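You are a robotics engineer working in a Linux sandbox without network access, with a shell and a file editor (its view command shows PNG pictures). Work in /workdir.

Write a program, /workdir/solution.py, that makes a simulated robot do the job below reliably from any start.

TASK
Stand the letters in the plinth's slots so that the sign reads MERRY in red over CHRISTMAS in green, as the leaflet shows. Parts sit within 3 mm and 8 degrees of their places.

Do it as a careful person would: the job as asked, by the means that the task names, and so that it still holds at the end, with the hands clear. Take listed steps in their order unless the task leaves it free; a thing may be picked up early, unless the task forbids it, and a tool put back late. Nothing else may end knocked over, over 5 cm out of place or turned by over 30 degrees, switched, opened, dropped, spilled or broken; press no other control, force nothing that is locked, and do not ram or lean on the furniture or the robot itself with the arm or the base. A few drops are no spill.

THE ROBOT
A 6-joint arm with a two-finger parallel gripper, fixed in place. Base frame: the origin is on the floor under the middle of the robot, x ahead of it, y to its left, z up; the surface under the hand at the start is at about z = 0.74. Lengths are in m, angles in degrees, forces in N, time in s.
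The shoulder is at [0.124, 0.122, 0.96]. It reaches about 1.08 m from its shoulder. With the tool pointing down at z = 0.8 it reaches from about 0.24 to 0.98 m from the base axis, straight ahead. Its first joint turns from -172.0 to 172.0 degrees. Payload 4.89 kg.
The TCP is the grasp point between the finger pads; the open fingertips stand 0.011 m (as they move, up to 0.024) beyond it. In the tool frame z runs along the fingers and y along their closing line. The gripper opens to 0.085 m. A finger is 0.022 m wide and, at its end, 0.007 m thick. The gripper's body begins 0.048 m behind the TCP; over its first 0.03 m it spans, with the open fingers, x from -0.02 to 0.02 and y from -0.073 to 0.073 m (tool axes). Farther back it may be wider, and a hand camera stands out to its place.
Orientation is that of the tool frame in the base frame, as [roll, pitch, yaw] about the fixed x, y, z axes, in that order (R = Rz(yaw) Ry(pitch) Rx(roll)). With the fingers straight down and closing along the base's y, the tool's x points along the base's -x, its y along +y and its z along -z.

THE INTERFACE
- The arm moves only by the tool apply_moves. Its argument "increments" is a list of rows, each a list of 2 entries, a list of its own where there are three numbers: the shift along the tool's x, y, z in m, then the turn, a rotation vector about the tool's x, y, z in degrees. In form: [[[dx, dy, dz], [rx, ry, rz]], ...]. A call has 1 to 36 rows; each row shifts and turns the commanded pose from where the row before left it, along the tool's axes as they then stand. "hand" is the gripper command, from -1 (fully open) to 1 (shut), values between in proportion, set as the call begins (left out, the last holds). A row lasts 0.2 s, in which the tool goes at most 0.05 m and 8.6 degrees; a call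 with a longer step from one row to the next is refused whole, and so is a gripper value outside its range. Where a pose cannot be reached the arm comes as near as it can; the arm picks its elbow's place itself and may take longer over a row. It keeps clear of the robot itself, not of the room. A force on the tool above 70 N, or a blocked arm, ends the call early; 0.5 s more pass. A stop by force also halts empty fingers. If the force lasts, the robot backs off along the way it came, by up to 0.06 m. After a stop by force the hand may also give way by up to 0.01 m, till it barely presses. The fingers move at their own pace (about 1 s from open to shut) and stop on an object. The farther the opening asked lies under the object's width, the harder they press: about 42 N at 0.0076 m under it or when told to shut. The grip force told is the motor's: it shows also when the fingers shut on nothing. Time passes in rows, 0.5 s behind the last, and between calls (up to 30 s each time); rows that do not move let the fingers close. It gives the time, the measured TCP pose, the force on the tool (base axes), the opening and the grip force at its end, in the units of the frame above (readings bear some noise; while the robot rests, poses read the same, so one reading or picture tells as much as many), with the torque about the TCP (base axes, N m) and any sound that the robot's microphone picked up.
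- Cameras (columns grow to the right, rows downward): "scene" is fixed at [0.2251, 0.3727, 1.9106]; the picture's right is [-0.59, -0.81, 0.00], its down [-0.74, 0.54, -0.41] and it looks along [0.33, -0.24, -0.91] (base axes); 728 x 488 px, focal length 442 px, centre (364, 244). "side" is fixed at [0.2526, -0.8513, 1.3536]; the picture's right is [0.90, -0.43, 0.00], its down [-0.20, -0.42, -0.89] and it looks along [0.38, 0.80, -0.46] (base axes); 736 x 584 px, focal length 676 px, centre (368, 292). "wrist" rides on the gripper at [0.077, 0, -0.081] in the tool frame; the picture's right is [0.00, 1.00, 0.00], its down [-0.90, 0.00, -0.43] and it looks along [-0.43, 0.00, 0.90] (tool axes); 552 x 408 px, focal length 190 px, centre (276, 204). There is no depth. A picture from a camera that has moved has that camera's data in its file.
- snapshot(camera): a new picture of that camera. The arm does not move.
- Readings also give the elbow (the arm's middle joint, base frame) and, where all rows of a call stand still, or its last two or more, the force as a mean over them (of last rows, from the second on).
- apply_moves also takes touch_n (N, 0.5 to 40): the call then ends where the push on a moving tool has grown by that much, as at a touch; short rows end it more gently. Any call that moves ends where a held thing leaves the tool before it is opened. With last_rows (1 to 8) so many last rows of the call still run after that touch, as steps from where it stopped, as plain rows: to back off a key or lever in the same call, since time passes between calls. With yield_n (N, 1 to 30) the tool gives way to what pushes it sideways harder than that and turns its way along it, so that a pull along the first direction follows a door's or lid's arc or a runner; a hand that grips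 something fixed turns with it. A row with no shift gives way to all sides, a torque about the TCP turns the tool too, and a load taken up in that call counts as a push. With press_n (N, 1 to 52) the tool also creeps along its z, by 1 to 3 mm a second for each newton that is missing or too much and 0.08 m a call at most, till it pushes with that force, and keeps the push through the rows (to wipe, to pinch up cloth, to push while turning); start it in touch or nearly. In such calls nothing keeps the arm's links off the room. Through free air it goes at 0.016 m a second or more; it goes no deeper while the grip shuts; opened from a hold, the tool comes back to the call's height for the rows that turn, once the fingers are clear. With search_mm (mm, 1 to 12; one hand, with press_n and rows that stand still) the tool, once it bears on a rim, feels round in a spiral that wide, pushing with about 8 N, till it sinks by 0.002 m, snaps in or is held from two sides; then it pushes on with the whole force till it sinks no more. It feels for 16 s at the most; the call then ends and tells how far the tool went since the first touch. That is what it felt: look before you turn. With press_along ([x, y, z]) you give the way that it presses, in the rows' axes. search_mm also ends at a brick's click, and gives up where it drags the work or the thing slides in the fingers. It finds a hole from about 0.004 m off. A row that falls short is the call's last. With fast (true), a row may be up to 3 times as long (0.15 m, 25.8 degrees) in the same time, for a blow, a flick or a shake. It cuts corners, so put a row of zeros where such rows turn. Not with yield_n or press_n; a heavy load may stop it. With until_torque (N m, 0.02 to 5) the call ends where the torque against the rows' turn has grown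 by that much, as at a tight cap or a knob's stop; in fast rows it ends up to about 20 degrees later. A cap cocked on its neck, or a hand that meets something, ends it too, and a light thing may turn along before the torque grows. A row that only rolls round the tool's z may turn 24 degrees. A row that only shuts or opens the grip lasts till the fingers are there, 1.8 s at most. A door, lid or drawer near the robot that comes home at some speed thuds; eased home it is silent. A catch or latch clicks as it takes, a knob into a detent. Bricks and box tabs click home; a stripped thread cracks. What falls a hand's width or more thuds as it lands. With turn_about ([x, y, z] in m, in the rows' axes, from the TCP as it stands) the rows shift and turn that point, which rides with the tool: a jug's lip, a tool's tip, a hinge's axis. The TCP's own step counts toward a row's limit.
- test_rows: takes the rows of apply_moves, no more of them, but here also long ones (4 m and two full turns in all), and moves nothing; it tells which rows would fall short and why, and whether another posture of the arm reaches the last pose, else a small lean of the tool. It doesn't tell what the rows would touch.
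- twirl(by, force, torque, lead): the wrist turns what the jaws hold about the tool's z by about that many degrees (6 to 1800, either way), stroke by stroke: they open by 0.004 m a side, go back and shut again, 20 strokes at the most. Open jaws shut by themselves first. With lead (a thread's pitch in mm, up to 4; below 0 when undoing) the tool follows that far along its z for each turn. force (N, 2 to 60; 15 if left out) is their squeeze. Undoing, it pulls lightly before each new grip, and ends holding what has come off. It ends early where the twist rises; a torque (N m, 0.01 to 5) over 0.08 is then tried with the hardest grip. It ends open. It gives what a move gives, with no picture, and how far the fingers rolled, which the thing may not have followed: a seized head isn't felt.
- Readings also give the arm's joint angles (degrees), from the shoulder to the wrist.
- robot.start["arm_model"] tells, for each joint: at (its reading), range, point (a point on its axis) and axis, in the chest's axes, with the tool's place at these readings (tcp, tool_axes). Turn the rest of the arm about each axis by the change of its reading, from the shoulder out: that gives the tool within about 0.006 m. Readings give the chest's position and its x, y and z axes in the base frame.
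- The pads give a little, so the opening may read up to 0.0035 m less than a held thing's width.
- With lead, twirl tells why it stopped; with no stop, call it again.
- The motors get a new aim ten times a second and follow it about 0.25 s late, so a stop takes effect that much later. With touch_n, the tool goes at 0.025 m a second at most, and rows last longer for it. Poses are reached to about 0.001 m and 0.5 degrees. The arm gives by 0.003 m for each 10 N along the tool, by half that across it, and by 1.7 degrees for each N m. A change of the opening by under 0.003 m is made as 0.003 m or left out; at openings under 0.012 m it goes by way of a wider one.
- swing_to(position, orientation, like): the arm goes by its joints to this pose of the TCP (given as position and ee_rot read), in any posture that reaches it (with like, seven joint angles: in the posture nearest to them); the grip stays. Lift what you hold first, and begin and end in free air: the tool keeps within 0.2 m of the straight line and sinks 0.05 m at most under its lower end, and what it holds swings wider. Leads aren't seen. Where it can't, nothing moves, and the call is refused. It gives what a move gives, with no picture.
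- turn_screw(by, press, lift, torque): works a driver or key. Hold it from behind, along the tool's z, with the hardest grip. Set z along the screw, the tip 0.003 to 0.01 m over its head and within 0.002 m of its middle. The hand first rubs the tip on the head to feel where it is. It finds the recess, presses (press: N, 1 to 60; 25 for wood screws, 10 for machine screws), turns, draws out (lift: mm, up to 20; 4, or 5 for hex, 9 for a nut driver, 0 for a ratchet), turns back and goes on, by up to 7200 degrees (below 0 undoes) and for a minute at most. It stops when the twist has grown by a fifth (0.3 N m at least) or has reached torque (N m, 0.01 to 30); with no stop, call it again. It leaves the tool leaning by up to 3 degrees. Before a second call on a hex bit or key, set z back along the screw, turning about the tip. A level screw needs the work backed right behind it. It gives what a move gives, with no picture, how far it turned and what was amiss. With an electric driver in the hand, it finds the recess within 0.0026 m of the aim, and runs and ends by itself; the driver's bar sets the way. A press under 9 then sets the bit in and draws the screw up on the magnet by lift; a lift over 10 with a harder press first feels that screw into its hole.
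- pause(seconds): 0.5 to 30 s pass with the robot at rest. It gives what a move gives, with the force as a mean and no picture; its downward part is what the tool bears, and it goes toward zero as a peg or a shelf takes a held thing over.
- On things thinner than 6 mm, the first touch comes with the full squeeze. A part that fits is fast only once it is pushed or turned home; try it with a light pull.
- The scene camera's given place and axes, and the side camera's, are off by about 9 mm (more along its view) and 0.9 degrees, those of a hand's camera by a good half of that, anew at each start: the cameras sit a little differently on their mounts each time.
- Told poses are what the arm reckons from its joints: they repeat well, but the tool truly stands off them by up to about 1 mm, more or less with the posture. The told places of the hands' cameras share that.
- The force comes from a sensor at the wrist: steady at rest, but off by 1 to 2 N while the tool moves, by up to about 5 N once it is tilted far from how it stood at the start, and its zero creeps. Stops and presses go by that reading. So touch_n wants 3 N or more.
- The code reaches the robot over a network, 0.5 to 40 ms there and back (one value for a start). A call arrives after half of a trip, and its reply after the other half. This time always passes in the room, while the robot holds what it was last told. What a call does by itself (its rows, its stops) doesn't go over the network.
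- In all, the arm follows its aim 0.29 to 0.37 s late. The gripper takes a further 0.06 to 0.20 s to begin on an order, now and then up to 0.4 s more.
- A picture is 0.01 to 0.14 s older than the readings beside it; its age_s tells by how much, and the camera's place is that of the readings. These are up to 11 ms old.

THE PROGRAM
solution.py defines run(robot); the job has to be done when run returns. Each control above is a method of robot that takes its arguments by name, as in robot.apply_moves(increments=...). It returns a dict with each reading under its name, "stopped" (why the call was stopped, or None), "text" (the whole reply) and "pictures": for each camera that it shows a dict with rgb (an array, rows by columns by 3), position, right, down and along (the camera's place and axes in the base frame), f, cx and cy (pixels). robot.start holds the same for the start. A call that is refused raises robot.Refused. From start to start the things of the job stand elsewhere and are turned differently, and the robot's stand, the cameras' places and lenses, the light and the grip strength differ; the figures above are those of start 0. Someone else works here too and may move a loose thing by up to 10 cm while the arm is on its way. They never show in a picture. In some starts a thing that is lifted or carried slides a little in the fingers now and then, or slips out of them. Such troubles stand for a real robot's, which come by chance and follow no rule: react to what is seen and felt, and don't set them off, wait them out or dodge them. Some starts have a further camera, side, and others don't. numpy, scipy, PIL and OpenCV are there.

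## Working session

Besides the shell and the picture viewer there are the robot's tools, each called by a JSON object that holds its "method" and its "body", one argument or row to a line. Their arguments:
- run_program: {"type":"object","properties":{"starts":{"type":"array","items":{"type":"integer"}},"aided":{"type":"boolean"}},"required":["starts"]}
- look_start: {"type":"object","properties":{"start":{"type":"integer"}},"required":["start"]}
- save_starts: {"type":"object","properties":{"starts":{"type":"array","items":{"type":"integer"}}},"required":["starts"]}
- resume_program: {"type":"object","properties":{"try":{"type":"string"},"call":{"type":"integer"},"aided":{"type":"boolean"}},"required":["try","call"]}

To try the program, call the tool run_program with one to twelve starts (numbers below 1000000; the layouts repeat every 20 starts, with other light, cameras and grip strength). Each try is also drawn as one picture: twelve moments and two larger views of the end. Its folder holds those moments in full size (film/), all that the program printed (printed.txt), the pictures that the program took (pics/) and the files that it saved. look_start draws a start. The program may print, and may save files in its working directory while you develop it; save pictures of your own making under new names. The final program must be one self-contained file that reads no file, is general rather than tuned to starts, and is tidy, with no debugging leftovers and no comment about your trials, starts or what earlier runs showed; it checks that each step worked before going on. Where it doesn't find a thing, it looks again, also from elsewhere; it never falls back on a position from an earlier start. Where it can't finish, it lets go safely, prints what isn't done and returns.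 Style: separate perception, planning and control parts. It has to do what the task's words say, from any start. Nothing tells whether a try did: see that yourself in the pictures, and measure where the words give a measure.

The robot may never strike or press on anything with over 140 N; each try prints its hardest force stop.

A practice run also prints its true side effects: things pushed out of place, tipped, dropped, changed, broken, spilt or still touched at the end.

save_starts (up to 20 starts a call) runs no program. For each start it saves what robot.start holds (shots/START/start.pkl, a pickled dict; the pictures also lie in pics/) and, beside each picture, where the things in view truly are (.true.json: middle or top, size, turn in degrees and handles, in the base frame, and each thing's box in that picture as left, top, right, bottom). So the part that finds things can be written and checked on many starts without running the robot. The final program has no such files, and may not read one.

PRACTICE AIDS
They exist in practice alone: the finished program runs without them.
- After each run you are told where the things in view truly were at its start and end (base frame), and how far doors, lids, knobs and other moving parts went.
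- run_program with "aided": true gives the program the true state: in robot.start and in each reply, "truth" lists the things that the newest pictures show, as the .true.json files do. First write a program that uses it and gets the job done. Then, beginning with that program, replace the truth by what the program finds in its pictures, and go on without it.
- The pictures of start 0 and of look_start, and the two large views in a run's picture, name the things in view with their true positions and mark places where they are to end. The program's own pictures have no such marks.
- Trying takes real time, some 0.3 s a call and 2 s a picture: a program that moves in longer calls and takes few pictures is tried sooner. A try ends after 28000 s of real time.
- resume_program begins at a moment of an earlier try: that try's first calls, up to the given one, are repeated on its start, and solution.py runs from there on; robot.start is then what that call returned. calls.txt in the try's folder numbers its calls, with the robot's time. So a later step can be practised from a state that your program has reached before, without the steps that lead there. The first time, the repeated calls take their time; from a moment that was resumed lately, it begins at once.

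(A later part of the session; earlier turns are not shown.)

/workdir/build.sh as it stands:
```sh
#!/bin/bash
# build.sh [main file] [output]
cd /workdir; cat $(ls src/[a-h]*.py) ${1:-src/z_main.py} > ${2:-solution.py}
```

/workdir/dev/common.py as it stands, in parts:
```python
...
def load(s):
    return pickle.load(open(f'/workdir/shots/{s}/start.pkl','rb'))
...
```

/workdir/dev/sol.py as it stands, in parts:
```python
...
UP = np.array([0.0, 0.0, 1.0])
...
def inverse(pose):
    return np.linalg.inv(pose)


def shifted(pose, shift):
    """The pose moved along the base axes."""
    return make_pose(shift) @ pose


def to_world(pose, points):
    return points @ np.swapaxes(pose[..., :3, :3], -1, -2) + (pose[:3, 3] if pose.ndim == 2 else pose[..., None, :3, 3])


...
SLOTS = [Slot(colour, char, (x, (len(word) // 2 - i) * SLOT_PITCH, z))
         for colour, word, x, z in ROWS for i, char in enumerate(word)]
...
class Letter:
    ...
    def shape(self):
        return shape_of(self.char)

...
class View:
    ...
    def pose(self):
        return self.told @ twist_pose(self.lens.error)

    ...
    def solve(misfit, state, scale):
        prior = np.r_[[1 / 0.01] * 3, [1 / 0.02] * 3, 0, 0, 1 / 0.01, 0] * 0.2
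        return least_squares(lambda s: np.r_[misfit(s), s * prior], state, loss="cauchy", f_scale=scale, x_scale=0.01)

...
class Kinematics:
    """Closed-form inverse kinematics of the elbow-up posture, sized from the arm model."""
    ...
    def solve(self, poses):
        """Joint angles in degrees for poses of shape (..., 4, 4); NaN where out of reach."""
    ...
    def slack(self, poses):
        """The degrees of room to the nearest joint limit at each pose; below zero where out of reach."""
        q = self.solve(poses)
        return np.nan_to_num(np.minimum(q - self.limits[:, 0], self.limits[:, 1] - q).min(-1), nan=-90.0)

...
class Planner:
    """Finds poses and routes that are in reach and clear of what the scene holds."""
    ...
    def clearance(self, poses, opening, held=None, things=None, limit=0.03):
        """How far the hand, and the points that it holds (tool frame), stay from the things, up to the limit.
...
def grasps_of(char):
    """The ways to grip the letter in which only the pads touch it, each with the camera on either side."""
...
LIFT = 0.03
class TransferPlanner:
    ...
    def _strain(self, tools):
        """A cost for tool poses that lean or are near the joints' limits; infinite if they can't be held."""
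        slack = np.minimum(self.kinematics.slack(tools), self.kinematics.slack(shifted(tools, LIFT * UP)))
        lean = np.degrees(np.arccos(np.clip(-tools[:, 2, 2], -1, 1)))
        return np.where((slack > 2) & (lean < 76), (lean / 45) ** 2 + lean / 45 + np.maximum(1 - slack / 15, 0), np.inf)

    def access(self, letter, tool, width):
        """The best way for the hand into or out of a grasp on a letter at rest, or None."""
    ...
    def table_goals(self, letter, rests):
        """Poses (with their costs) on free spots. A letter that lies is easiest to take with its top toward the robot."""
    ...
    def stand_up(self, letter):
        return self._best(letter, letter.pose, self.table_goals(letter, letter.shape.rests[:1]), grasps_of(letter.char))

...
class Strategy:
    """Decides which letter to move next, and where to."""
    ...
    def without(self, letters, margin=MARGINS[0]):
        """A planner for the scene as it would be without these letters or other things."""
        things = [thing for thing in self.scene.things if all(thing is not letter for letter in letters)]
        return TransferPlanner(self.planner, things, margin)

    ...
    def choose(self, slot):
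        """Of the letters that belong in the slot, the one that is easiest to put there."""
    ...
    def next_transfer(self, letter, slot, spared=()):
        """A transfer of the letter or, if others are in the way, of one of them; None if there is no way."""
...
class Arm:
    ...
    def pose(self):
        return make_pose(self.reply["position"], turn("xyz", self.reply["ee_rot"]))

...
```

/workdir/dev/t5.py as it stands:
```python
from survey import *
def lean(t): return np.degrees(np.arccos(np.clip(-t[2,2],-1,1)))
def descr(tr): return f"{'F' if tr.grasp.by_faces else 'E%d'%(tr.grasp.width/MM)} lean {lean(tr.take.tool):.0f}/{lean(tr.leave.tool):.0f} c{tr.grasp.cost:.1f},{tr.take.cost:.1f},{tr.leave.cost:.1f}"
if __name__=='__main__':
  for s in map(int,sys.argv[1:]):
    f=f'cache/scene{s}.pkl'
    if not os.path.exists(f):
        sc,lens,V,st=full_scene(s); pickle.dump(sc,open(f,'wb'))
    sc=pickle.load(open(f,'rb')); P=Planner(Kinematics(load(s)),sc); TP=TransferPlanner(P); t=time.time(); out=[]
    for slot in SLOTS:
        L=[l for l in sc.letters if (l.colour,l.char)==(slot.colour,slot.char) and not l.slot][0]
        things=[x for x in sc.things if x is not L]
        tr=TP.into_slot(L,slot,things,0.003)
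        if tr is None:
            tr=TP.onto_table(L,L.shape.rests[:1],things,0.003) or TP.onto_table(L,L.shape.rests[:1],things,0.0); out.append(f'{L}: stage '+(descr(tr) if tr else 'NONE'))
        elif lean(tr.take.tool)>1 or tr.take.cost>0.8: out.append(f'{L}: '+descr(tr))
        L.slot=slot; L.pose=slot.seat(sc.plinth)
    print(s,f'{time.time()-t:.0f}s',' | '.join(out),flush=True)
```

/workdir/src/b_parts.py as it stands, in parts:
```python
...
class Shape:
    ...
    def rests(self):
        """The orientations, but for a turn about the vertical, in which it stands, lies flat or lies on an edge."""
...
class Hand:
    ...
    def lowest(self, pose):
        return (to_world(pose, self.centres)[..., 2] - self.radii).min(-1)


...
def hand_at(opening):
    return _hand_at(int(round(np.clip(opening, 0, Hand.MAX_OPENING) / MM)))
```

```bash
cd /workdir; cat src/f_grasp.py; cat dev/t8.py dev/survey.py dev/gather_main.py
```

```text
# ======================================================================================
# Planning: grasps and transfers
# ======================================================================================

# Pairs of opposite edges by which a letter can be pinched, in mm: the x and z of the middle between them,
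# their distance and their length.
BAR_PINCH = (0, 16.5, 40, 5)
END_PINCH = (0, 36.5, 73, 16)
PINCHES = {
    "E": [(0.6, 69, 30.8, 8)],
    "H": [(0, 48, 32.6, 50)],
    "I": [(0, 48, 8, 50)],
    "M": [(0, 48, 38, 50)],
    "R": [(0.2, 57, 31.5, 8)],
    "T": [(0, 42, 8, 40), (0, 69, 35, 8)],
    "Y": [(0, 31, 8, 22)],
}


@dataclass
class Grasp:
    pose: np.ndarray  # of the tool, in the letter's frame
    width: float
    by_faces: bool
    cost: float


def covered(surface, rotation, fingertip):
    """Those points of a surface that lie under the pad, as offsets across it and back from its tip."""
    under = ((surface - fingertip) @ rotation)[:, ::2] * [1, -1]
    return under[(np.abs(under[:, 0]) < Hand.PAD_HALF - 0.5 * MM) & (under[:, 1] > 0.5 * MM) & (under[:, 1] < Hand.PAD_LENGTH)]


def tool_pose(rotation, fingertip, width):
    return make_pose(fingertip - hand_at(width).tip * rotation[:, 2], rotation)


def face_grasps(shape):
    flat = grid(steps(-20 * MM, 20 * MM, 2 * MM), steps(0, LETTER_HEIGHT, 2 * MM))
    face = on_layers(flat[shape.flat_distance(flat, shape.solid_field) < -0.5 * MM], (0.0,))
    for lean in range(-135, 136, 15):
        rotation = turn("y", lean) @ TOOL_DOWN
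        for tip in grid(steps(-0.018, 0.018, 0.006), [0], steps(0.017, 0.059, 0.007)):
            under = covered(face, rotation, tip)
            if len(under) >= 16:
                spread = np.linalg.norm(under - under.mean(0), axis=1).mean()
                off_middle = np.linalg.norm(under.mean(0) - [0, 0.018])
                cost = 120 * max(0.011 - spread, 0) + max(1 - len(under) / 60, 0) + 30 * off_middle
                yield Grasp(tool_pose(rotation, tip, THICKNESS), THICKNESS, True, cost + 12 * abs(tip[2] - 0.038))


def edge_grasps(char):
    for pinch in [BAR_PINCH] + PINCHES.get(char, []) + [END_PINCH] * (char != "Y"):
        x, z, width, length = np.array(pinch) * MM
        frame = make_pose((x, 0, z), turn("y", 90 * (pinch is END_PINCH)))
        edge = grid([0], steps(-5.5 * MM, 5.5 * MM, MM), steps((MM - length) / 2, (length - MM) / 2, MM))
        stations = steps(-length / 2 + 0.012, length / 2 - 0.012, 0.013) if length > 0.03 else [0.0]
        for lean in range(-180, 180, 15):
            rotation = turn("x", lean) @ turn("z", 90) @ TOOL_DOWN
            # The fingertip's leading corner goes just short of the far face, or else well beyond the edge.
            across, ahead = rotation[:, 0], rotation[:, 2]
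            through = np.sign(ahead[1] + 1e-9)
            corner = Hand.PAD_HALF * across * np.sign(across[1] * through) * (abs(across[1]) > 0.01)
            tips = [np.array([0, 3.8 * MM * through, along]) - corner for along in np.arange(-12, 13, 3) * MM]
            tips += [0.012 * ahead, 0.006 * ahead]
            for station, options in itertools.product(stations, (tips[:-2], tips[-2:-1], tips[-1:])):
                tip = max(options, key=lambda t: len(covered(edge, rotation, t + station * UP))) + station * UP
                area = len(covered(edge, rotation, tip))
                if area >= 22:
                    cost = 1 + (pinch is END_PINCH) + 0.8 * max(1 - area / 100, 0) + 0.3 * (width < 0.01)
                    yield Grasp(frame @ tool_pose(rotation, tip, width), width, False, cost)


@lru_cache(None)
def grasps_of(char):
    """The ways to grip the letter in which only the pads touch it, each with the camera on either side."""
    shape, grasps = shape_of(char), []
    for grasp in [*face_grasps(shape), *edge_grasps(char)]:
        hand = hand_at(grasp.width + 2 * MM)
        for pose in (grasp.pose, grasp.pose @ make_pose(rotation=turn("z", 180))):
            gaps = shape.distance(to_world(pose, hand.centres)) - hand.radii
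            if (gaps > np.where(hand.is_pad, 0, 1.5 * MM)).all():
                grasps.append(replace(grasp, pose=pose))
    return grasps


@dataclass
class Access:
    """How the open hand gets to a grasp, or away from it."""
    tool: np.ndarray
    outside: np.ndarray
    opening: float
    cost: float


@dataclass
class Transfer:
    letter: Letter
    grasp: Grasp
    take: Access
    leave: Access
    slot: Slot = None

    @property
    def goal(self):
        """The pose in which the letter is to be left."""
        return self.leave.tool @ inverse(self.grasp.pose)


LIFT = 0.03


class TransferPlanner:
    """Chooses how to grip a letter and where to put it, so that the hand keeps a margin from the given things."""

    def __init__(self, planner, things, margin):
        self.planner, self.scene, self.kinematics = planner, planner.scene, planner.kinematics
        self.things, self.margin = things, margin

    def _clearance(self, tools, opening):
        return self.planner.clearance(tools, opening, things=self.things)

    def _strain(self, tools):
        """A cost for tool poses that lean or are near the joints' limits; infinite if they can't be held."""
        slack = np.minimum(self.kinematics.slack(tools), self.kinematics.slack(shifted(tools, LIFT * UP)))
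        lean = np.degrees(np.arccos(np.clip(-tools[:, 2, 2], -1, 1)))
        return np.where((slack > 2) & (lean < 76), (lean / 45) ** 2 + lean / 45 + np.maximum(1 - slack / 15, 0), np.inf)

    def access(self, letter, tool, width):
        """The best way for the hand into or out of a grasp on a letter at rest, or None."""
        underside = max(to_world(letter.pose, letter.shape.skin)[:, 2].min(), self.scene.table)
        gripping = self._clearance(tool, width)
        if gripping < self.margin or hand_at(width).lowest(tool) < underside + 1.2 * MM:
            return None
        best = None
        for spare, extra in ((0.018, 0.0), (0.011, 0.2), (0.028, 0.3), (0.007, 0.5)):
            opening = min(width + spare, Hand.MAX_OPENING)
            for back in (unit(UP - tool[:3, 2]), -tool[:3, 2], UP):
                if best is not None and best.cost < extra + 0.2:
                    return best
                way = shifted(tool, steps(0, 0.132, 0.006)[:, None] * back)
                own = self.planner.clearance(way, opening, things=[letter])
                out = (own > 0.01) & (hand_at(opening).lowest(way) > self.scene.table + 0.085)
                way = way[:out.argmax() + 1 if out.any() else None]
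                if own.min() > min(0.3 * spare, 4 * MM) and self.kinematics.reaches(way, 2.0).all():
                    gap = min(self._clearance(way, opening).min(), gripping)
                    cost = extra + 3 * max(1 - gap / 0.012, 0) ** 2
                    if gap >= self.margin and (best is None or cost < best.cost):
                        best = Access(tool, way[-1], opening, cost)
        return best

    def _rises_freely(self, pose, shape, grasp):
        """Whether the gripped letter can go straight up from this pose, or come straight down to it."""
        way = shifted(pose, steps(0, LIFT, 0.006)[:, None] * UP)
        letters = [thing for thing in self.things if isinstance(thing, Letter)]
        gaps = gaps_to(letters, to_world(way, shape.skin), 0.0, 0.01).min(1)
        return (gaps.min() >= min(max(gaps[0], 0) - MM, self.margin)
                and self._clearance(way @ grasp.pose, grasp.width).min() >= self.margin)

    def _best(self, letter, gripped, goals, grasps, slot=None):
        """The cheapest transfer to one of the goals (pose, cost) of a letter that has this pose once gripped."""
        poses, widths = np.array([grasp.pose for grasp in grasps]), np.array([grasp.width for grasp in grasps])
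        costs = np.array([grasp.cost for grasp in grasps]) + self._strain(gripped @ poses)
        for width in np.unique(widths):
            same = np.flatnonzero((widths == width) & np.isfinite(costs))
            costs[same[self._clearance(gripped @ poses[same], width) < self.margin]] = np.inf
        usable = np.flatnonzero(np.isfinite(costs))
        if not len(usable) or not goals:
            return None
        # The camera sees most when it is on the side where the row is still empty.
        totals = np.array([costs[usable] + self._strain(goal @ poses[usable]) + cost
                           + 0.4 * (slot is not None) * ((goal @ poses[usable])[:, 1, 0] > 0) for goal, cost in goals])
        takes, best, least, tries = {}, None, np.inf, 0
        for j, i in zip(*np.unravel_index(np.argsort(totals, axis=None), totals.shape)):
            grasp, goal = grasps[usable[i]], goals[j][0]
            if totals[j, i] >= least - 0.15 or tries > 400:
                break
            if i not in takes:
                takes[i] = (self._rises_freely(gripped, letter.shape, grasp)
                            and self.access(letter, gripped @ grasp.pose, grasp.width))
            if takes[i] and totals[j, i] + takes[i].cost < least - 0.15:
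                tries += 1
                leave = self._rises_freely(goal, letter.shape, grasp) and self.access(
                    replace(letter, pose=goal), goal @ grasp.pose, grasp.width)
                if leave and totals[j, i] + takes[i].cost + 0.5 * leave.cost < least:
                    best = Transfer(letter, grasp, takes[i], leave, slot)
                    least = totals[j, i] + takes[i].cost + 0.5 * leave.cost
        return best

    def into_slot(self, letter, slot):
        seat = slot.seat(self.scene.plinth)
        letters = [thing for thing in self.things if isinstance(thing, Letter)]
        if gaps_to(letters, to_world(seat, letter.shape.skin), 0.0, 0.01).min() < 2 * MM:
            return None
        goals = [(seat, 0.0)] + [(seat @ make_pose(rotation=turn("z", 180)), 0.0)] * (letter.char in MIRROR_SAME)
        grasps = [grasp for grasp in grasps_of(letter.char) if grasp.by_faces and grasp.cost < 1.6]
        return self._best(letter, letter.pose, goals, grasps, slot)

    def free_spots(self, count=3):
        """Places on the bare table, within easy reach, that have most room around them."""
        spots = grid(steps(0.34, 0.62, 0.02), steps(-0.45, 0.7, 0.02), [self.scene.table])
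        spots = spots[self.scene.clutter.room(spots) > 0.06]
        room = gaps_to(self.things, spots + 0.02 * UP, 0.0, 0.12)
        reach = np.linalg.norm((spots - self.kinematics.base)[:, :2], axis=1)
        worth = room - 0.3 * np.maximum(np.abs(reach - 0.47) - 0.08, 0) - 0.01 * np.abs(spots[:, 1] - self.scene.plinth[1, 3])
        chosen = []
        while len(chosen) < count and (room > 0.06).any():
            chosen.append(spots[np.where(room > 0.06, worth, -1).argmax()])
            room = room * (np.linalg.norm(spots - chosen[-1], axis=1) > 0.1)
        return chosen

    def table_goals(self, letter, rests):
        """Poses (with their costs) on free spots. A letter that lies is easiest to take with its top toward the robot."""
        goals = []
        for (k, spot), rest, yaw in itertools.product(enumerate(self.free_spots()), rests, range(0, 360, 30)):
            rotation = turn("z", yaw) @ rest
            place = spot - rotation @ LETTER_MIDDLE * [1, 1, 0] - (letter.shape.skin @ rotation[2]).min() * UP
            goal = make_pose(place, rotation)
            outward = rotation[:, 2] @ unit((spot - self.kinematics.base) * [1, 1, 0])
            goals.append((goal, 0.3 * k + outward + 1 - rotation[2, 2] + 0.1 * angle_between(letter.pose, goal) / 90))
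        return goals

    def stand_up(self, letter):
        return self._best(letter, letter.pose, self.table_goals(letter, letter.shape.rests[:1]), grasps_of(letter.char))

    def lay_down(self, letter):
        rests = [rest for rest in letter.shape.rests[1:] if rest[2, 2] > -0.5]
        return self._best(letter, letter.pose, self.table_goals(letter, rests), grasps_of(letter.char))

    def coax_out(self, letter):
        """A transfer in which the pads meet the faces askew, and turn the loose letter as they close."""
        if abs(letter.pose[2, 1]) > 0.3 or letter.corners[:, 2].min() > self.scene.table + 3 * MM:
            return None
        grasps = [grasp for grasp in grasps_of(letter.char) if grasp.by_faces]
        goals = self.table_goals(letter, [rest for rest in letter.shape.rests if rest[2, 2] > -0.5 and not rest[2, 1] ** 2 > 0.5])
        pivot, along = letter.middle + 0.01 * UP, unit(np.cross(letter.pose[:3, 1], UP))
        for twist, tilt in sorted(grid((-24, -12, 0, 12, 24), (-14, -7, 0, 7, 14)), key=lambda a: np.hypot(a[0], 2 * a[1]))[1:]:
            skew = twist_pose(np.r_[0, 0, 0, np.radians(twist * UP + tilt * along)])
            transfer = self._best(letter, make_pose(pivot) @ skew @ make_pose(-pivot) @ letter.pose, goals, grasps)
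            if transfer:
                return transfer
        return None

    def set_down(self, letter, grasp, slot):
        """A new end for a transfer whose letter has moved in the fingers."""
        goals = [(slot.seat(self.scene.plinth), -9.0)] if slot else []
        goals += self.table_goals(letter, letter.shape.rests)
        costs = self._strain(np.array([goal for goal, _ in goals]) @ grasp.pose) + [cost for _, cost in goals]
        for k in np.argsort(costs)[:np.isfinite(costs).sum()]:
            goal = goals[k][0]
            leave = self._rises_freely(goal, letter.shape, grasp) and self.access(
                replace(letter, pose=goal), goal @ grasp.pose, grasp.width)
            if leave:
                return Transfer(letter, grasp, None, leave, slot if k == 0 else None)
        return None


class Strategy:
    """Decides which letter to move next, and where to."""

    MARGINS = (3 * MM, 0.5 * MM)

    def __init__(self, planner):
        self.planner, self.scene = planner, planner.scene

    def without(self, letters, margin=MARGINS[0]):
        """A planner for the scene as it would be without these letters or other things."""
        things = [thing for thing in self.scene.things if all(thing is not letter for letter in letters)]
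        return TransferPlanner(self.planner, things, margin)

    def candidates(self, slot):
        """The loose letters that belong in the slot."""
        return [letter for letter in self.scene.letters
                if letter.slot is None and (letter.colour, letter.char) == (slot.colour, slot.char)]

    def choose(self, slot):
        """Of the letters that belong in the slot, the one that is easiest to put there."""
        def trouble(letter):
            transfer = self.without([letter]).into_slot(letter, slot)
            return letter.failures + (transfer.take.cost if transfer else 4)

        letters = self.candidates(slot)
        return min(letters, key=trouble) if len(letters) > 1 else next(iter(letters), None)

    def _step(self, letter, slot, absent, margin):
        """The transfer that brings the letter nearest to its slot, or just out of the way if there is no slot."""
        planner = self.without([letter, *absent], margin)
        direct = slot and planner.into_slot(letter, slot)
        if direct or (letter.staged and letter.tilt < 5):
            return direct or None
        return planner.stand_up(letter) or (None if letter.staged and 60 < letter.tilt < 125 else planner.lay_down(letter))

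    def next_transfer(self, letter, slot, spared=()):
        """A transfer of the letter or, if others are in the way, of one of them; None if there is no way."""
        for margin in self.MARGINS:
            transfer = self._step(letter, slot, [], margin)
            if transfer:
                return transfer
            places = [letter.middle] + ([slot.seat(self.scene.plinth)[:3, 3]] if slot else [])
            apart = {other: np.linalg.norm(other.middle - places, axis=1).min() for other in self.scene.others(letter)
                     if other.slot is None and (other.colour, other.char) not in SPARES and other not in spared}
            near = sorted((other for other in apart if apart[other] < 0.17), key=apart.get)
            if near and len(spared) < 2 and self._step(letter, slot, near, margin):
                for count in range(1, len(near) + 1):
                    if self._step(letter, slot, near[:count], margin):
                        transfer = self.next_transfer(near[count - 1], None, (*spared, letter))
                        break
            transfer = transfer or self.without([letter], margin).coax_out(letter)
            if transfer:
                return transfer
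        return (self._step(letter, slot, [], -3 * MM) or self.without([letter], -3 * MM).coax_out(letter)
                or self._step(letter, slot, [self.scene.clutter], 0.0))

    def would_be_shut_in(self):
        """The loose letters that are much harder to take once the letters before them stand in the plinth."""
        placed, gone, found = [], [], []
        for slot in self.scene.empty_slots:
            letter = next((letter for letter in self.candidates(slot) if letter not in gone), None)
            if letter is None:
                continue
            gone.append(letter)
            if not letter.staged and gaps_to(placed, letter.middle, 0.0, 0.2) < 0.17:
                free, crowded = self.without(gone), self.without(gone)
                crowded.things = crowded.things + placed
                now, later = (planner.stand_up(letter) or planner.lay_down(letter) for planner in (free, crowded))
                if now and (later is None or later.take.cost + later.grasp.cost > now.take.cost + now.grasp.cost + 1.2):
                    found.append(letter)
            placed.append(replace(letter, pose=slot.seat(self.scene.plinth)))
        return found
from t5 import *
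def dry(sc,kin,verbose=True):
    P=Planner(kin,sc); St=Strategy(P); out=[]; pose=make_pose((0.55,0.1,0.95),TOOL_DOWN); ok=True
    def do(tr):
        nonlocal pose,ok
        L=tr.letter; note=''
        if P.route(pose,tr.take.outside,tr.take.opening) is None: note+=' NOROUTE1'
        sc.letters.remove(L); held=to_world(inverse(tr.grasp.pose),L.shape.skin)
        if P.route(shifted(tr.take.tool,LIFT*UP),shifted(tr.leave.tool,LIFT*UP),tr.grasp.width,held) is None: note+=' NOROUTE2'
        sc.letters.append(L); L.pose=tr.goal; L.slot=tr.slot; L.staged=True; pose=tr.leave.outside
        ok&=not note
        if not tr.slot or note or tr.take.cost>1.5 or tr.leave.cost>1.7: out.append(f"{L}: {'slot' if tr.slot else 'table t%.0f'%L.tilt} {descr(tr)}{note}")
    for L in St.would_be_shut_in():
        out.append(f'early {L}'); tr=St.next_transfer(L,None)
        if tr: do(tr)
    for slot in SLOTS:
        for k in range(6):
            L=St.choose(slot); tr=St.next_transfer(L,slot)
            if tr is None: out.append(f'{L} NONE'); ok=False; break
            do(tr)
            if tr.slot: break
        else: out.append('LOOP'); ok=False
    return ok,out
if __name__=='__main__':
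  for s in map(int,sys.argv[1:]):
    sc=pickle.load(open(f'cache/scene{s}.pkl','rb')); t=time.time()
    for l in sc.letters: l.staged=False; l.failures=0
    ok,out=dry(sc,Kinematics(load(s))); print(s,ok,f'{time.time()-t:.0f}s',' | '.join(out),flush=True)
from common import *
import sys,time,os; sys.path.insert(0,'/workdir')
import sol as S
from sol import *
GOT=range(20)
def survey_of(s,run=None):
    """scene, lens, views of a logged survey"""
    st=load(s%20); lens=Lens(st['pictures']['wrist'],make_pose(st['position'],turn('xyz',st['ee_rot'])))
    L=pickle.load(open(sorted(glob.glob(f'/workdir/runs/00[67]_start{s}/log.pkl'))[-1] if run is None else f'/workdir/runs/{run}_start{s}/log.pkl','rb'))
    V=[]
    for rgb,told,op in L['views']:
        V.append(View(lens,dict(rgb=rgb,position=told[:3,3],right=told[:3,0],down=told[:3,1],along=told[:3,2]),op))
    f=f'/workdir/dev/cache/cal{s}.pkl'
    if os.path.exists(f):
        err,pl,lf=pickle.load(open(f,'rb')); lens.adopt(err,V)
    else:
        pl=calibrate(lens,V,L['plinth']); lf=find_leaflet(V,pl); pickle.dump((lens.error,pl,lf),open(f,'wb'))
    sc=Scene(); sc.place_plinth(pl); sc.place_leaflet(lf)
    return sc,lens,V,st
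def true_letters(s):
    return [(t['name'].split()[0],t['name'].split()[2].upper(),np.array(t['centre']),t['yaw'],t['tilt']) for t in truth(s%20) if len(t['name'].split())==3 and t['name'].split()[1]=='letter' and t['name'].split()[2]!='holder']
def clouds_of(s,sc,V):
    f=f'/workdir/dev/cache/cloud{s}.pkl'
    if not os.path.exists(f):
        x,y,z=sc.plinth[:3,3]
        pickle.dump(paint_clouds(V,(x-0.42,y-0.65),(sc.wall,y+0.72),sc.table,sc.blockers),open(f,'wb'))
    return pickle.load(open(f,'rb'))
def full_scene(s):
    sc,lens,V,st=survey_of(s); sc.letters=[Letter(*l) for l in pickle.load(open(f'/workdir/dev/cache/let{s}.pkl','rb'))]
    x,y,z=sc.plinth[:3,3]; low,high=np.array((x-0.42,y-0.65)),np.array((sc.wall,y+0.72)); C=clouds_of(s,sc,V)
    sc.clutter=Clutter(low,high,sc.table); heaps=np.vstack([l for l in lumps(C['red']) if len(l)>4000])
    sc.clutter.update(V,low,high,sc.blockers,sc.letters,heaps)
    return sc,lens,V,st
def top_view(sc,marks=()):
    c=sc.clutter; im=np.dstack([np.clip(c.height*1200+(c.height>0)*80,0,255),c.bare*60,c.bare*60]).astype(np.uint8)
    px=lambda P:np.round(c._pixels(P)*16).astype(np.int32)
    for b in sc.blockers: cv2.polylines(im,[cv2.convexHull(px(b.corners))],True,(200,200,200),1,8,4)
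    for l in sc.letters: cv2.fillConvexPoly(im,cv2.convexHull(px(l.corners)),(255,120,200) if l.colour=='red' else (0,255,0),8,4)
    return np.ascontiguousarray(im[::-1,::-1])
def run(robot):
    import pickle, time
    scene=Scene(); planner=Planner(Kinematics(robot.start),scene); arm=Arm(robot,planner)
    arm.set_opening(0); t0=time.time()
    arm.follow([make_pose((0.6,0.1,1.04),TOOL_DOWN@turn('y',-12))])
    views=[arm.look()]
    scene.plinth=find_plinth(views,SLOTS,scene.table); scene.leaflet=find_leaflet(views,scene.plinth)
    x,y,z=scene.plinth[:3,3]
    print('plinth',scene.plinth[:3,3].round(3),heading(scene.plinth),'leaflet',scene.leaflet[:3,3].round(3),heading(scene.leaflet),time.time()-t0)
    targets=grid(steps(x-0.37,x+0.32,0.05),steps(y-0.52,y+0.6,0.05),[z+0.035])
    poses=planner.survey(arm.lens,targets,30,arm.pose,[views[0].tool]); t1=time.time()
    for p in poses:
        r=planner.route(arm.aim,p,0)
        if r is None: print('no route'); continue
        if not arm.follow(r) or distance_between(arm.pose,p)>0.005: print('stopped',arm.reply['text'][:200],p[:3,3],arm.pose[:3,3])
        views.append(arm.look())
    t2=time.time()
    pickle.dump(dict(views=[(v.rgb,v.told,v.opening) for v in views],plinth=scene.plinth),open('log.pkl','wb'))
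    pl=calibrate(arm.lens,views,scene.plinth); lf=find_leaflet(views,pl)
    print(pl[:3,3].round(4),round(heading(pl),2),arm.lens.error.round(4),lf[:3,3].round(3),heading(lf),np.round([t1-t0,t2-t1,time.time()-t2]))
```

View /workdir/start0/pics/000_scene.png

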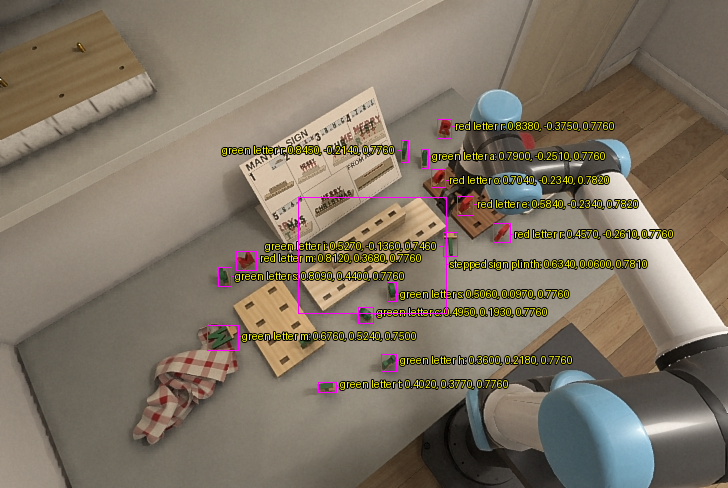

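View /workdir/start0/pics/000_side.png

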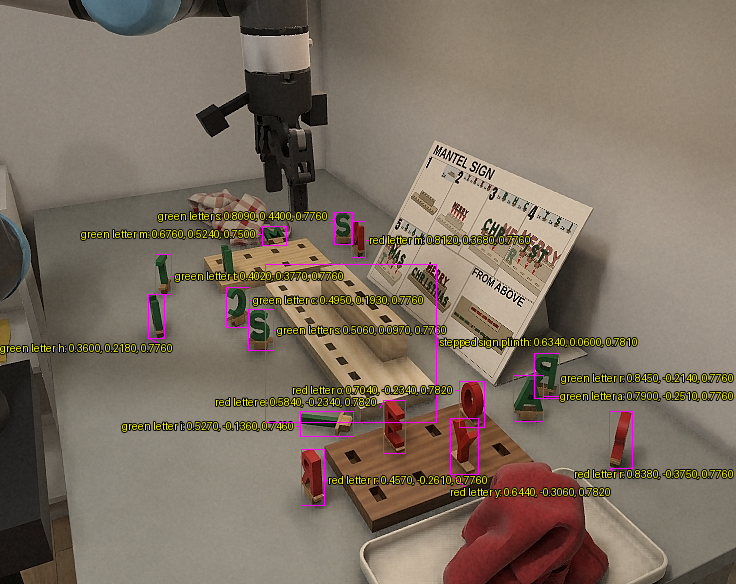

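```bash
cd /workdir; cat dev/common.py dev/t3.py dev/t5.py dev/t6.py dev/patchview.py; ls runs; ls runs/004_start14; cat dev/o1.txt dev/o2.txt
```

```text
import pickle, json, numpy as np, cv2, glob
def load(s):
    return pickle.load(open(f'/workdir/shots/{s}/start.pkl','rb'))
def truth(s):
    out={}
    for f in glob.glob(f'/workdir/shots/{s}/pics/*.true.json'):
        for t in json.load(open(f))['things']:
            out[(t['name'],tuple(t['centre']))]=t
    return list(out.values())
def save(name,rgb,k=1):
    im=rgb if k==1 else cv2.resize(rgb,None,fx=k,fy=k,interpolation=cv2.INTER_CUBIC)
    cv2.imwrite('/workdir/viz/'+name+'.png',im[...,::-1] if im.ndim==3 else im)
def ray(p,u,v):
    return np.array(p['along'])+(u-p['cx'])/p['f']*np.array(p['right'])+(v-p['cy'])/p['f']*np.array(p['down'])
def onplane(p,u,v,val=0.74,ax=2):
    d=ray(p,u,v); o=np.array(p['position']); return o+d*(val-o[ax])/d[ax]
def proj(p,X):
    d=np.asarray(X)-p['position']; z=d@p['along']
    return np.stack([p['cx']+p['f']*(d@p['right'])/z,p['cy']+p['f']*(d@p['down'])/z],-1)
def ortho(p,z=0.74,x=(0.15,1.25),y=(-0.7,1.2),res=0.002):
    X,Y=np.meshgrid(np.arange(x[1],x[0],-res),np.arange(y[1],y[0],-res),indexing='ij')
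    uv=proj(p,np.stack([X,Y,np.full_like(X,z)],-1)).astype(np.float32)
    return cv2.remap(p['rgb'],uv[...,0],uv[...,1],cv2.INTER_LINEAR)
np.set_printoptions(precision=4,suppress=True,linewidth=200)
from survey import *
for s in map(int,sys.argv[1:]):
    sc,lens,V,st=survey_of(s); C=clouds_of(s,sc,V); t=time.time(); S.DEBUG.clear()
    F=find_letters(V,C,INVENTORY,[],sc.table,sc.blockers); T=true_letters(s)
    pickle.dump([(f.colour,f.char,f.pose) for f in F],open(f'cache/let{s}.pkl','wb'))
    out=[];E=[]
    for c,ch,cen,yaw,tilt in T:
        m=[f for f in F if f.colour==c and np.linalg.norm(to_world(f.pose,np.array([0,0,0.0365]))-cen)<0.015]
        if not m: out.append(f'MISS {c} {ch} {cen}'); continue
        f=m[0]; e=(to_world(f.pose,np.array([0,0,0.0365]))-cen)*1000; per=180 if ch in MIRROR_SAME else 360
        dy=(heading(f.pose)-yaw+per/2)%per-per/2; E.append(np.r_[e,dy if tilt==0 else 0])
        if f.char!=ch or np.abs(e).max()>2.5 or (abs(dy)>4 and tilt==0) or abs(f.tilt-tilt)>3: out.append(f'{c} {ch}->{f.char} e{e.round(1)} dyaw {dy:.0f} tilt {f.tilt:.0f}/{tilt}')
    sco=[sorted([(round(float(v[0]),2),k) for k,v in r.items()])[::-1][:2] for c,tab in S.DEBUG for r in tab]
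    print(s,len(F),f'{time.time()-t:.0f}s','mean',np.mean(E,0).round(1),'sd',np.std(E,0).round(1),'low',sorted(sco)[:2],'gap',min(sco,key=lambda x:x[0][0]-x[1][0]),out,flush=True)
from survey import *
def lean(t): return np.degrees(np.arccos(np.clip(-t[2,2],-1,1)))
def descr(tr): return f"{'F' if tr.grasp.by_faces else 'E%d'%(tr.grasp.width/MM)} lean {lean(tr.take.tool):.0f}/{lean(tr.leave.tool):.0f} c{tr.grasp.cost:.1f},{tr.take.cost:.1f},{tr.leave.cost:.1f}"
if __name__=='__main__':
  for s in map(int,sys.argv[1:]):
    f=f'cache/scene{s}.pkl'
    if not os.path.exists(f):
        sc,lens,V,st=full_scene(s); pickle.dump(sc,open(f,'wb'))
    sc=pickle.load(open(f,'rb')); P=Planner(Kinematics(load(s)),sc); TP=TransferPlanner(P); t=time.time(); out=[]
    for slot in SLOTS:
        L=[l for l in sc.letters if (l.colour,l.char)==(slot.colour,slot.char) and not l.slot][0]
        things=[x for x in sc.things if x is not L]
        tr=TP.into_slot(L,slot,things,0.003)
        if tr is None:
            tr=TP.onto_table(L,L.shape.rests[:1],things,0.003) or TP.onto_table(L,L.shape.rests[:1],things,0.0); out.append(f'{L}: stage '+(descr(tr) if tr else 'NONE'))
        elif lean(tr.take.tool)>1 or tr.take.cost>0.8: out.append(f'{L}: '+descr(tr))
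        L.slot=slot; L.pose=slot.seat(sc.plinth)
    print(s,f'{time.time()-t:.0f}s',' | '.join(out),flush=True)
from t5 import *
from patchview import strip
rows=[]
for s,name,k in [(0,'green I',0),(4,'red R',None),(5,'green S',None),(12,'green I',0),(13,'red E',0),(13,'green S',None),(16,'red R',None),(18,'green A',0),(19,'red E',0),(19,'green A',0)]:
    sc=pickle.load(open(f'cache/scene{s}.pkl','rb')); P=Planner(Kinematics(load(s)),sc); TP=TransferPlanner(P)
    L=max([l for l in sc.letters if str(l)==name],key=lambda l:l.tilt+np.linalg.norm(l.middle[:2]))
    G=grasps_of(L.char); tools=L.pose@np.array([g.pose for g in G]); ok=np.isfinite(TP._strain(tools))
    ok&=np.array([hand_at(g.width).lowest(t)>to_world(L.pose,L.shape.skin)[:,2].min()+0.0015 for g,t in zip(G,tools)]); idx=np.flatnonzero(ok)
    things=[x for x in sc.things if x is not L]; nol=[x for x in things if not isinstance(x,Letter)]
    c=np.array([P.clearance(tools[i],G[i].width,things=things) for i in idx]); acc=[i for i in idx[c>0] if TP.access(L,G[i],things,0)]
    up=[np.round(np.degrees(np.arccos(-G[i].pose[2,2]))) for i in acc]
    print(s,L,L.middle.round(3),'tilt',round(L.tilt),'z',L.pose[:3,2].round(2),len(G),'reach',len(idx),'clear',(c>0).sum(),'access',len(acc),'min angle',min(up,default=None),'lifts',sum(TP._lifts_freely(L,G[i],things,0) for i in acc),'no letters:',TP.onto_table(L,L.shape.rests[:1],nol,0.001) is not None,'any rest',TP.onto_table(L,L.shape.rests[1:],things,0.001) is not None, 'spots',len(TP.free_spots(things)))
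    if L.tilt>10:
        sc2,lens,V,st=survey_of(s); ps=sorted([v for v in V if v.shows(L.corners,sc.blockers).all()],key=lambda v:np.linalg.norm(v.eye-L.middle))[:4]
        rows.append(np.hstack([cv2.resize(cv2.getRectSubPix(v.rgb,(120,120),tuple(map(float,v.project(L.middle)))),(205,205),interpolation=cv2.INTER_CUBIC) for v in ps]))
save('a',np.vstack([np.hstack(rows[i:i+2]) for i in range(0,8,2)]))
from survey import *
def patch_rgb(p,view):
    to_patch=np.array([[p.f,0,p.MIDDLE],[0,p.f,p.MIDDLE],[0,0,1]])
    warp=view.lens.matrix@view.pose[:3,:3].T@p.pose[:3,:3]@inverse(to_patch)
    return cv2.warpPerspective(view.rgb,warp,(p.SIZE,)*2,flags=cv2.INTER_LINEAR|cv2.WARP_INVERSE_MAP)
def strip(V,f,n=4,blockers=(),others=(),k=1.25):
    P=patches_of(V,f.middle,f.colour,n,blockers,others); ims=[]
    for p in P:
        v=min(V,key=lambda v:np.linalg.norm(v.eye-p.pose[:3,3]))
        a=patch_rgb(p,v); b=(np.dstack([p.paint,np.maximum(p.paint,0.6*p.wood),np.maximum(p.paint,0.4*(1-p.valid))])*255).astype(np.uint8)
        L=p.draw(f.shape,f.pose); b[cv2.morphologyEx(L,cv2.MORPH_GRADIENT,np.ones((2,2)))>0]=(255,0,0)
        ims+= [a[12:-12,12:-12],b[12:-12,12:-12]]
    ims+=[np.zeros_like(ims[0])]*(2*n-len(ims))
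    return cv2.resize(np.hstack(ims),None,fx=k,fy=k,interpolation=cv2.INTER_NEAREST)
if __name__=='__main__':
    rows=[]
    for s,c,ch in [(16,'green','N'),(13,'green','I'),(3,'green','H'),(11,'green','M'),(16,'red','Y'),(7,'green','S')]:
        sc,lens,V,st=survey_of(s); F=[Letter(*l) for l in pickle.load(open(f'cache/let{s}.pkl','rb'))]
        f=[f for f in F if (f.colour,f.char)==(c,ch)][0]; rows.append(strip(V,f,4,sc.blockers,[g for g in F if g is not f]))
    save('a',np.vstack(rows))
002_start0
003_start0
004_start14
005_start2
006_start0
006_start1
006_start11
006_start12
006_start13
006_start16
006_start18
006_start19
006_start3
006_start4
006_start5
006_start6
007_start10
007_start14
007_start15
007_start17
007_start2
007_start7
007_start8
007_start9
calls.txt
film
film.png
log.pkl
pics
printed.txt
solution.py
0 True 11s green I: table t0 E8 lean 45/45 c1.4,0.0,0.0 | green I: slot F lean 0/0 c0.3,0.0,1.8 | green M: table t0 E38 lean 22/60 c1.0,0.0,0.0
1 True 10s green H: table t0 E32 lean 25/60 c1.0,0.0,0.0 | green I: slot F lean 0/0 c0.3,0.0,1.8
2 True 8s 
3 True 13s green I: slot F lean 0/0 c0.3,0.0,1.8 | green A: table t0 E40 lean 15/15 c1.3,0.0,0.0
4 True 9s red R: table t0 F lean 33/60 c2.2,1.1,0.0
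5 True 8s green I: slot F lean 0/0 c0.3,0.0,1.8 | green S: table t0 F lean 30/30 c2.3,1.3,0.0
6 True 11s green R: table t0 F lean 19/75 c0.3,0.0,0.0 | green I: slot F lean 0/0 c0.3,0.0,1.8
7 True 13s green I: slot F lean 0/0 c0.3,0.0,1.8
8 True 9s green I: slot F lean 0/0 c0.3,0.0,1.8
9 True 11s green I: slot F lean 0/0 c0.3,0.0,1.8
10 True 12s green I: slot F lean 0/0 c0.3,0.0,1.8 | green S: slot F lean 15/15 c0.6,1.9,0.0
11 True 8s green I: slot F lean 0/0 c0.3,0.0,1.8
12 True 11s green I: table t90 E73 lean 0/0 c2.0,1.5,0.0 | green I: table t0 E8 lean 15/75 c1.3,0.0,0.0 | green I: slot F lean 0/0 c0.3,0.0,1.8
13 True 10s red E: table t96 F lean 5/6 c0.7,1.7,0.0 | red E: table t0 F lean 36/60 c0.5,0.0,0.0 | green I: slot F lean 0/0 c0.3,0.0,1.8 | green S: table t0 F lean 17/15 c1.4,1.1,0.0
14 True 11s green I: slot F lean 0/0 c0.3,0.0,1.8
15 False 10s green R: slot F lean 0/0 c0.2,0.0,0.3 NOROUTE2 | green I: slot F lean 0/0 c0.3,0.0,1.8
16 True 8s red R: table t0 E40 lean 45/45 c1.5,0.0,0.0
17 True 11s green R: table t0 E31 lean 15/15 c1.0,0.0,0.0 | green I: slot F lean 0/0 c0.3,0.0,1.8 | green S: slot F lean 30/30 c0.1,0.0,1.8
18 False 10s green H: table t0 E32 lean 30/30 c1.0,0.8,0.0 | green I: slot F lean 0/0 c0.3,0.0,1.8 | green A: table t90 E73 lean 0/0 c2.0,0.0,0.0 | green A NONE
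19 True 8s red E: table t0 F lean 35/60 c2.2,0.9,0.2 | green I: slot F lean 0/0 c0.3,0.0,1.8 | green T: table t0 E40 lean 15/15 c1.5,0.0,0.0 | green A: table t107 F lean 1/2 c0.1,0.0,0.0
```

```bash
cd /workdir; ./build.sh /dev/null dev/sol.py; cd dev; export OMP_NUM_THREADS=1 OPENBLAS_NUM_THREADS=1
ls ../runs/006_start0 ../runs/006_start0/pics | head -20; cat ../runs/006_start0/pics/003_wrist.json
cat > t9.py <<'E'
from t5 import *
s=15; sc=pickle.load(open(f'cache/scene{s}.pkl','rb')); kin=Kinematics(load(s)); P=Planner(kin,sc); St=Strategy(P)
for l in sc.letters: l.staged=False; l.failures=0
for slot in SLOTS[:8]:
    L=St.choose(slot); tr=St.next_transfer(L,slot)
    if slot is SLOTS[7]: break
    L.pose=tr.goal; L.slot=slot
sc.letters.remove(L); held=to_world(inverse(tr.grasp.pose),L.shape.skin)
a,b=shifted(tr.take.tool,LIFT*UP),shifted(tr.leave.tool,LIFT*UP)
print(L.middle,kin.solve(a),kin.solve(b),sc.plinth[:3,3],sc.leaflet[:3,3])
for dz in np.arange(0,0.2,0.02):
    print(round(dz,2),[(P.clearance(shifted(p,dz*UP),0.012,held).round(3),kin.slack(shifted(p,dz*UP)).round()) for p in (a,b)])
s=18; sc=pickle.load(open(f'cache/scene{s}.pkl','rb')); kin=Kinematics(load(s)); P=Planner(kin,sc); St=Strategy(P)
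for c in 'ACEHIMRSTY':
    print(c,Counter((round(g.width*1000)) for g in grasps_of(c)))
L=[l for l in sc.letters if l.char=='A'][0]; print(L.pose, L.middle)
print([ (round(np.degrees(np.arccos(-g.pose[2,2]))),round(g.pose[1,2],2)) for g in grasps_of('A') if abs(g.width-0.04)<1e-4][::2])
E
python3 t9.py
```

```text
../runs/006_start0:
calls.txt
film
film.png
log.pkl
pics
printed.txt
solution.py

../runs/006_start0/pics:
000_scene.json
000_scene.png
000_side.json
000_side.png
000_wrist.json
000_wrist.png
003_wrist.json
003_wrist.png
006_wrist.json
006_wrist.png
{"position": [0.5075, 0.1007, 1.1045], "right": [0.0024, 1.0, 0.0007], "down": [0.7973, -0.0024, 0.6037], "along": [0.6037, -0.0009, -0.7973], "f": 190.5, "cx": 276.0, "cy": 204.0, "age_s": 0.045}[ 0.8427 -0.1434  0.7805] [-20.0759  49.5774  63.5056 113.083   90.      48.5381] [  7.1448  22.786  108.5158 131.3018  90.     -82.8973] [0.6343 0.1105 0.7397] [0.7603 0.1145 0.7397]
0.0 [(np.float64(0.018), np.float64(54.0)), (np.float64(0.01), np.float64(55.0))]
0.02 [(np.float64(0.019), np.float64(52.0)), (np.float64(0.01), np.float64(57.0))]
0.04 [(np.float64(0.016), np.float64(51.0)), (np.float64(0.015), np.float64(58.0))]
0.06 [(np.float64(0.016), np.float64(50.0)), (np.float64(0.025), np.float64(59.0))]
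0.08 [(np.float64(0.02), np.float64(48.0)), (np.float64(0.03), np.float64(60.0))]
0.1 [(np.float64(0.026), np.float64(47.0)), (np.float64(0.03), np.float64(62.0))]
0.12 [(np.float64(0.03), np.float64(45.0)), (np.float64(0.03), np.float64(64.0))]
0.14 [(np.float64(0.03), np.float64(43.0)), (np.float64(0.03), np.float64(65.0))]
0.16 [(np.float64(0.026), np.float64(40.0)), (np.float64(0.03), np.float64(65.0))]
0.18 [(np.float64(0.006), np.float64(38.0)), (np.float64(0.018), np.float64(65.0))]
A Counter({12: 1430, 40: 144, 73: 144})
C Counter({12: 1356, 40: 144, 73: 144})
E Counter({12: 1420, 73: 144, 40: 130, 31: 122})
H Counter({12: 1552, 33: 342, 73: 144, 40: 130})
I Counter({12: 1050, 8: 322, 40: 144, 73: 144})
M Counter({12: 1700, 38: 354, 73: 144, 40: 126})
R Counter({12: 1520, 73: 144, 40: 136, 32: 118})
S Counter({12: 1398, 40: 144, 73: 144})
T Counter({12: 1154, 8: 220, 73: 144, 40: 130, 35: 126})
Y Counter({12: 1282, 40: 130, 8: 28})
[[ 0.8778  0.      0.4791  0.8641]
 [ 0.4791  0.     -0.8778 -0.1501]
 [-0.      1.      0.      0.7473]
 [ 0.      0.      0.      1.    ]] [ 0.8833 -0.1852  0.7473]
[(180, np.float64(-0.0)), (180, np.float64(-0.0)), (180, np.float64(-0.0)), (165, np.float64(-0.26)), (165, np.float64(-0.26)), (165, np.float64(-0.26)), (150, np.float64(-0.5)), (150, np.float64(-0.5)), (150, np.float64(-0.5)), (135, np.float64(-0.71)), (135, np.float64(-0.71)), (135, np.float64(-0.71)), (120, np.float64(-0.87)), (120, np.float64(-0.87)), (120, np.float64(-0.87)), (105, np.float64(-0.97)), (105, np.float64(-0.97)), (105, np.float64(-0.97)), (90, np.float64(-1.0)), (90, np.float64(-1.0)), (90, np.float64(-1.0)), (75, np.float64(-0.97)), (75, np.float64(-0.97)), (75, np.float64(-0.97)), (60, np.float64(-0.87)), (60, np.float64(-0.87)), (60, np.float64(-0.87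)), (45, np.float64(-0.71)), (45, np.float64(-0.71)), (45, np.float64(-0.71)), (30, np.float64(-0.5)), (30, np.float64(-0.5)), (30, np.float64(-0.5)), (15, np.float64(-0.26)), (15, np.float64(-0.26)), (15, np.float64(-0.26)), (0, np.float64(0.0)), (0, np.float64(0.0)), (0, np.float64(0.0)), (15, np.float64(0.26)), (15, np.float64(0.26)), (15, np.float64(0.26)), (30, np.float64(0.5)), (30, np.float64(0.5)), (30, np.float64(0.5)), (45, np.float64(0.71)), (45, np.float64(0.71)), (45, np.float64(0.71)), (60, np.float64(0.87)), (60, np.float64(0.87)), (60, np.float64(0.87)), (75, np.float64(0.97)), (75, np.float64(0.97)), (75, np.float64(0.97)), (90, np.float64(1.0)), (90, np.float64(1.0)), (90, np.float64(1.0)), (105, np.float64(0.97)), (105, np.float64(0.97)), (105, np.float64(0.97)), (120, np.float64(0.87)), (120, np.float64(0.87)), (120, np.float64(0.87)), (135, np.float64(0.71)), (135, np.float64(0.71)), (135, np.float64(0.71)), (150, np.float64(0.5)), (150, np.float64(0.5)), (150, np.float64(0.5)), (165, np.float64(0.26)), (165, np.float64(0.26)), (165, np.float64(0.26))]
```

```bash
cd /workdir/dev; export OMP_NUM_THREADS=1 OPENBLAS_NUM_THREADS=1
cat > t9.py <<'E'
from t5 import *
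s=18; sc=pickle.load(open(f'cache/scene{s}.pkl','rb')); kin=Kinematics(load(s)); P=Planner(kin,sc); St=Strategy(P)
for l in sc.letters: l.staged=False; l.failures=0
L=[l for l in sc.letters if l.char=='A'][0]
tr=St.next_transfer(L,SLOTS[12]); L.pose=tr.goal; print(L.pose)
TP=St.without([L])
for g in grasps_of('A'):
    if abs(g.width-0.04)<1e-4:
        t=L.pose@g.pose; a=np.degrees(np.arccos(-g.pose[2,2]))
        if np.isfinite(TP._strain(t[None]))[0] and a<80:
            print(round(a),'cost',round(g.cost,2),'low',round((hand_at(g.width).lowest(t)-sc.table)*1000,1),'under',round((to_world(L.pose,L.shape.skin)[:,2].min()-sc.table)*1000,1),TP.access(L,t,g.width) is not None)
print(TP.stand_up(L))
E
python3 t9.py
```

```text
[[ 0.5     0.     -0.866   0.4346]
 [-0.866   0.     -0.5     0.2243]
 [ 0.      1.      0.      0.7456]
 [ 0.      0.      0.      1.    ]]
75 cost 1.46 low 2.4 under 0.0 True
75 cost 1.46 low 2.4 under 0.0 True
75 cost 1.32 low -8.2 under 0.0 False
75 cost 1.32 low -8.2 under 0.0 False
75 cost 1.34 low -2.4 under 0.0 False
75 cost 1.34 low -2.4 under 0.0 False
60 cost 1.5 low 2.6 under 0.0 True
60 cost 1.5 low 2.6 under 0.0 True
60 cost 1.32 low -9.5 under 0.0 False
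60 cost 1.32 low -9.5 under 0.0 False
60 cost 1.33 low -4.3 under 0.0 False
60 cost 1.33 low -4.3 under 0.0 False
45 cost 1.49 low 2.6 under 0.0 False
45 cost 1.49 low 2.6 under 0.0 False
45 cost 1.32 low -9.8 under 0.0 False
45 cost 1.32 low -9.8 under 0.0 False
45 cost 1.32 low -5.6 under 0.0 False
45 cost 1.32 low -5.6 under 0.0 False
None
```

```bash
cd /workdir/dev; export OMP_NUM_THREADS=1 OPENBLAS_NUM_THREADS=1
cat >> t9.py <<'E'
goals=TP.table_goals(L,L.shape.rests[:1])
for g in grasps_of('A'):
    if abs(g.width-0.04)<1e-4 and g.cost>1.4:
        t=L.pose@g.pose; a=np.degrees(np.arccos(-g.pose[2,2]))
        if np.isfinite(TP._strain(t[None]))[0] and a<80:
            G=np.array([p for p,_ in goals]); ok=np.isfinite(TP._strain(G@g.pose))
            print(round(a),g.pose[:3,3],'reach',ok.sum(),'low',round((hand_at(g.width).lowest(G[0]@g.pose)-sc.table)*1000,1),'acc',sum(TP.access(replace(L,pose=p),p@g.pose,g.width) is not None for p in G[ok]), [P.clearance(t,0.04+sp,things=[L]).round(4) for sp in (0,0.011,0.018,0.028)],[P.clearance(shifted(t,-0.01*t[:3,2]),0.04+sp,things=[L]).round(4) for sp in (0,0.011,0.018,0.028)])
E
python3 t9.py | tail -6
```

```text
75 [0.     0.0207 0.0147] reach 22 low -24.0 acc 0 [np.float64(0.0), np.float64(0.0055), np.float64(0.009), np.float64(0.014)] [np.float64(0.0013), np.float64(0.0066), np.float64(0.0103), np.float64(0.0159)]
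75 [0.     0.0207 0.0147] reach 13 low -60.2 acc 0 [np.float64(0.0), np.float64(0.0055), np.float64(0.009), np.float64(0.014)] [np.float64(0.0013), np.float64(0.0066), np.float64(0.0103), np.float64(0.0159)]
60 [0.     0.0212 0.0182] reach 30 low -2.2 acc 0 [np.float64(0.0), np.float64(0.0055), np.float64(0.009), np.float64(0.014)] [np.float64(0.0009), np.float64(0.0064), np.float64(0.0101), np.float64(0.0158)]
60 [0.     0.0212 0.0182] reach 26 low -24.9 acc 0 [np.float64(0.0), np.float64(0.0055), np.float64(0.009), np.float64(0.014)] [np.float64(0.0009), np.float64(0.0064), np.float64(0.0101), np.float64(0.0158)]
45 [0.     0.0199 0.0246] reach 31 low 1.4 acc 29 [np.float64(0.0), np.float64(0.0055), np.float64(0.009), np.float64(0.0141)] [np.float64(0.0015), np.float64(0.0071), np.float64(0.0108), np.float64(0.0164)]
45 [0.     0.0199 0.0246] reach 29 low 1.4 acc 27 [np.float64(0.0), np.float64(0.0055), np.float64(0.009), np.float64(0.0141)] [np.float64(0.0015), np.float64(0.0071), np.float64(0.0108), np.float64(0.0164)]
```

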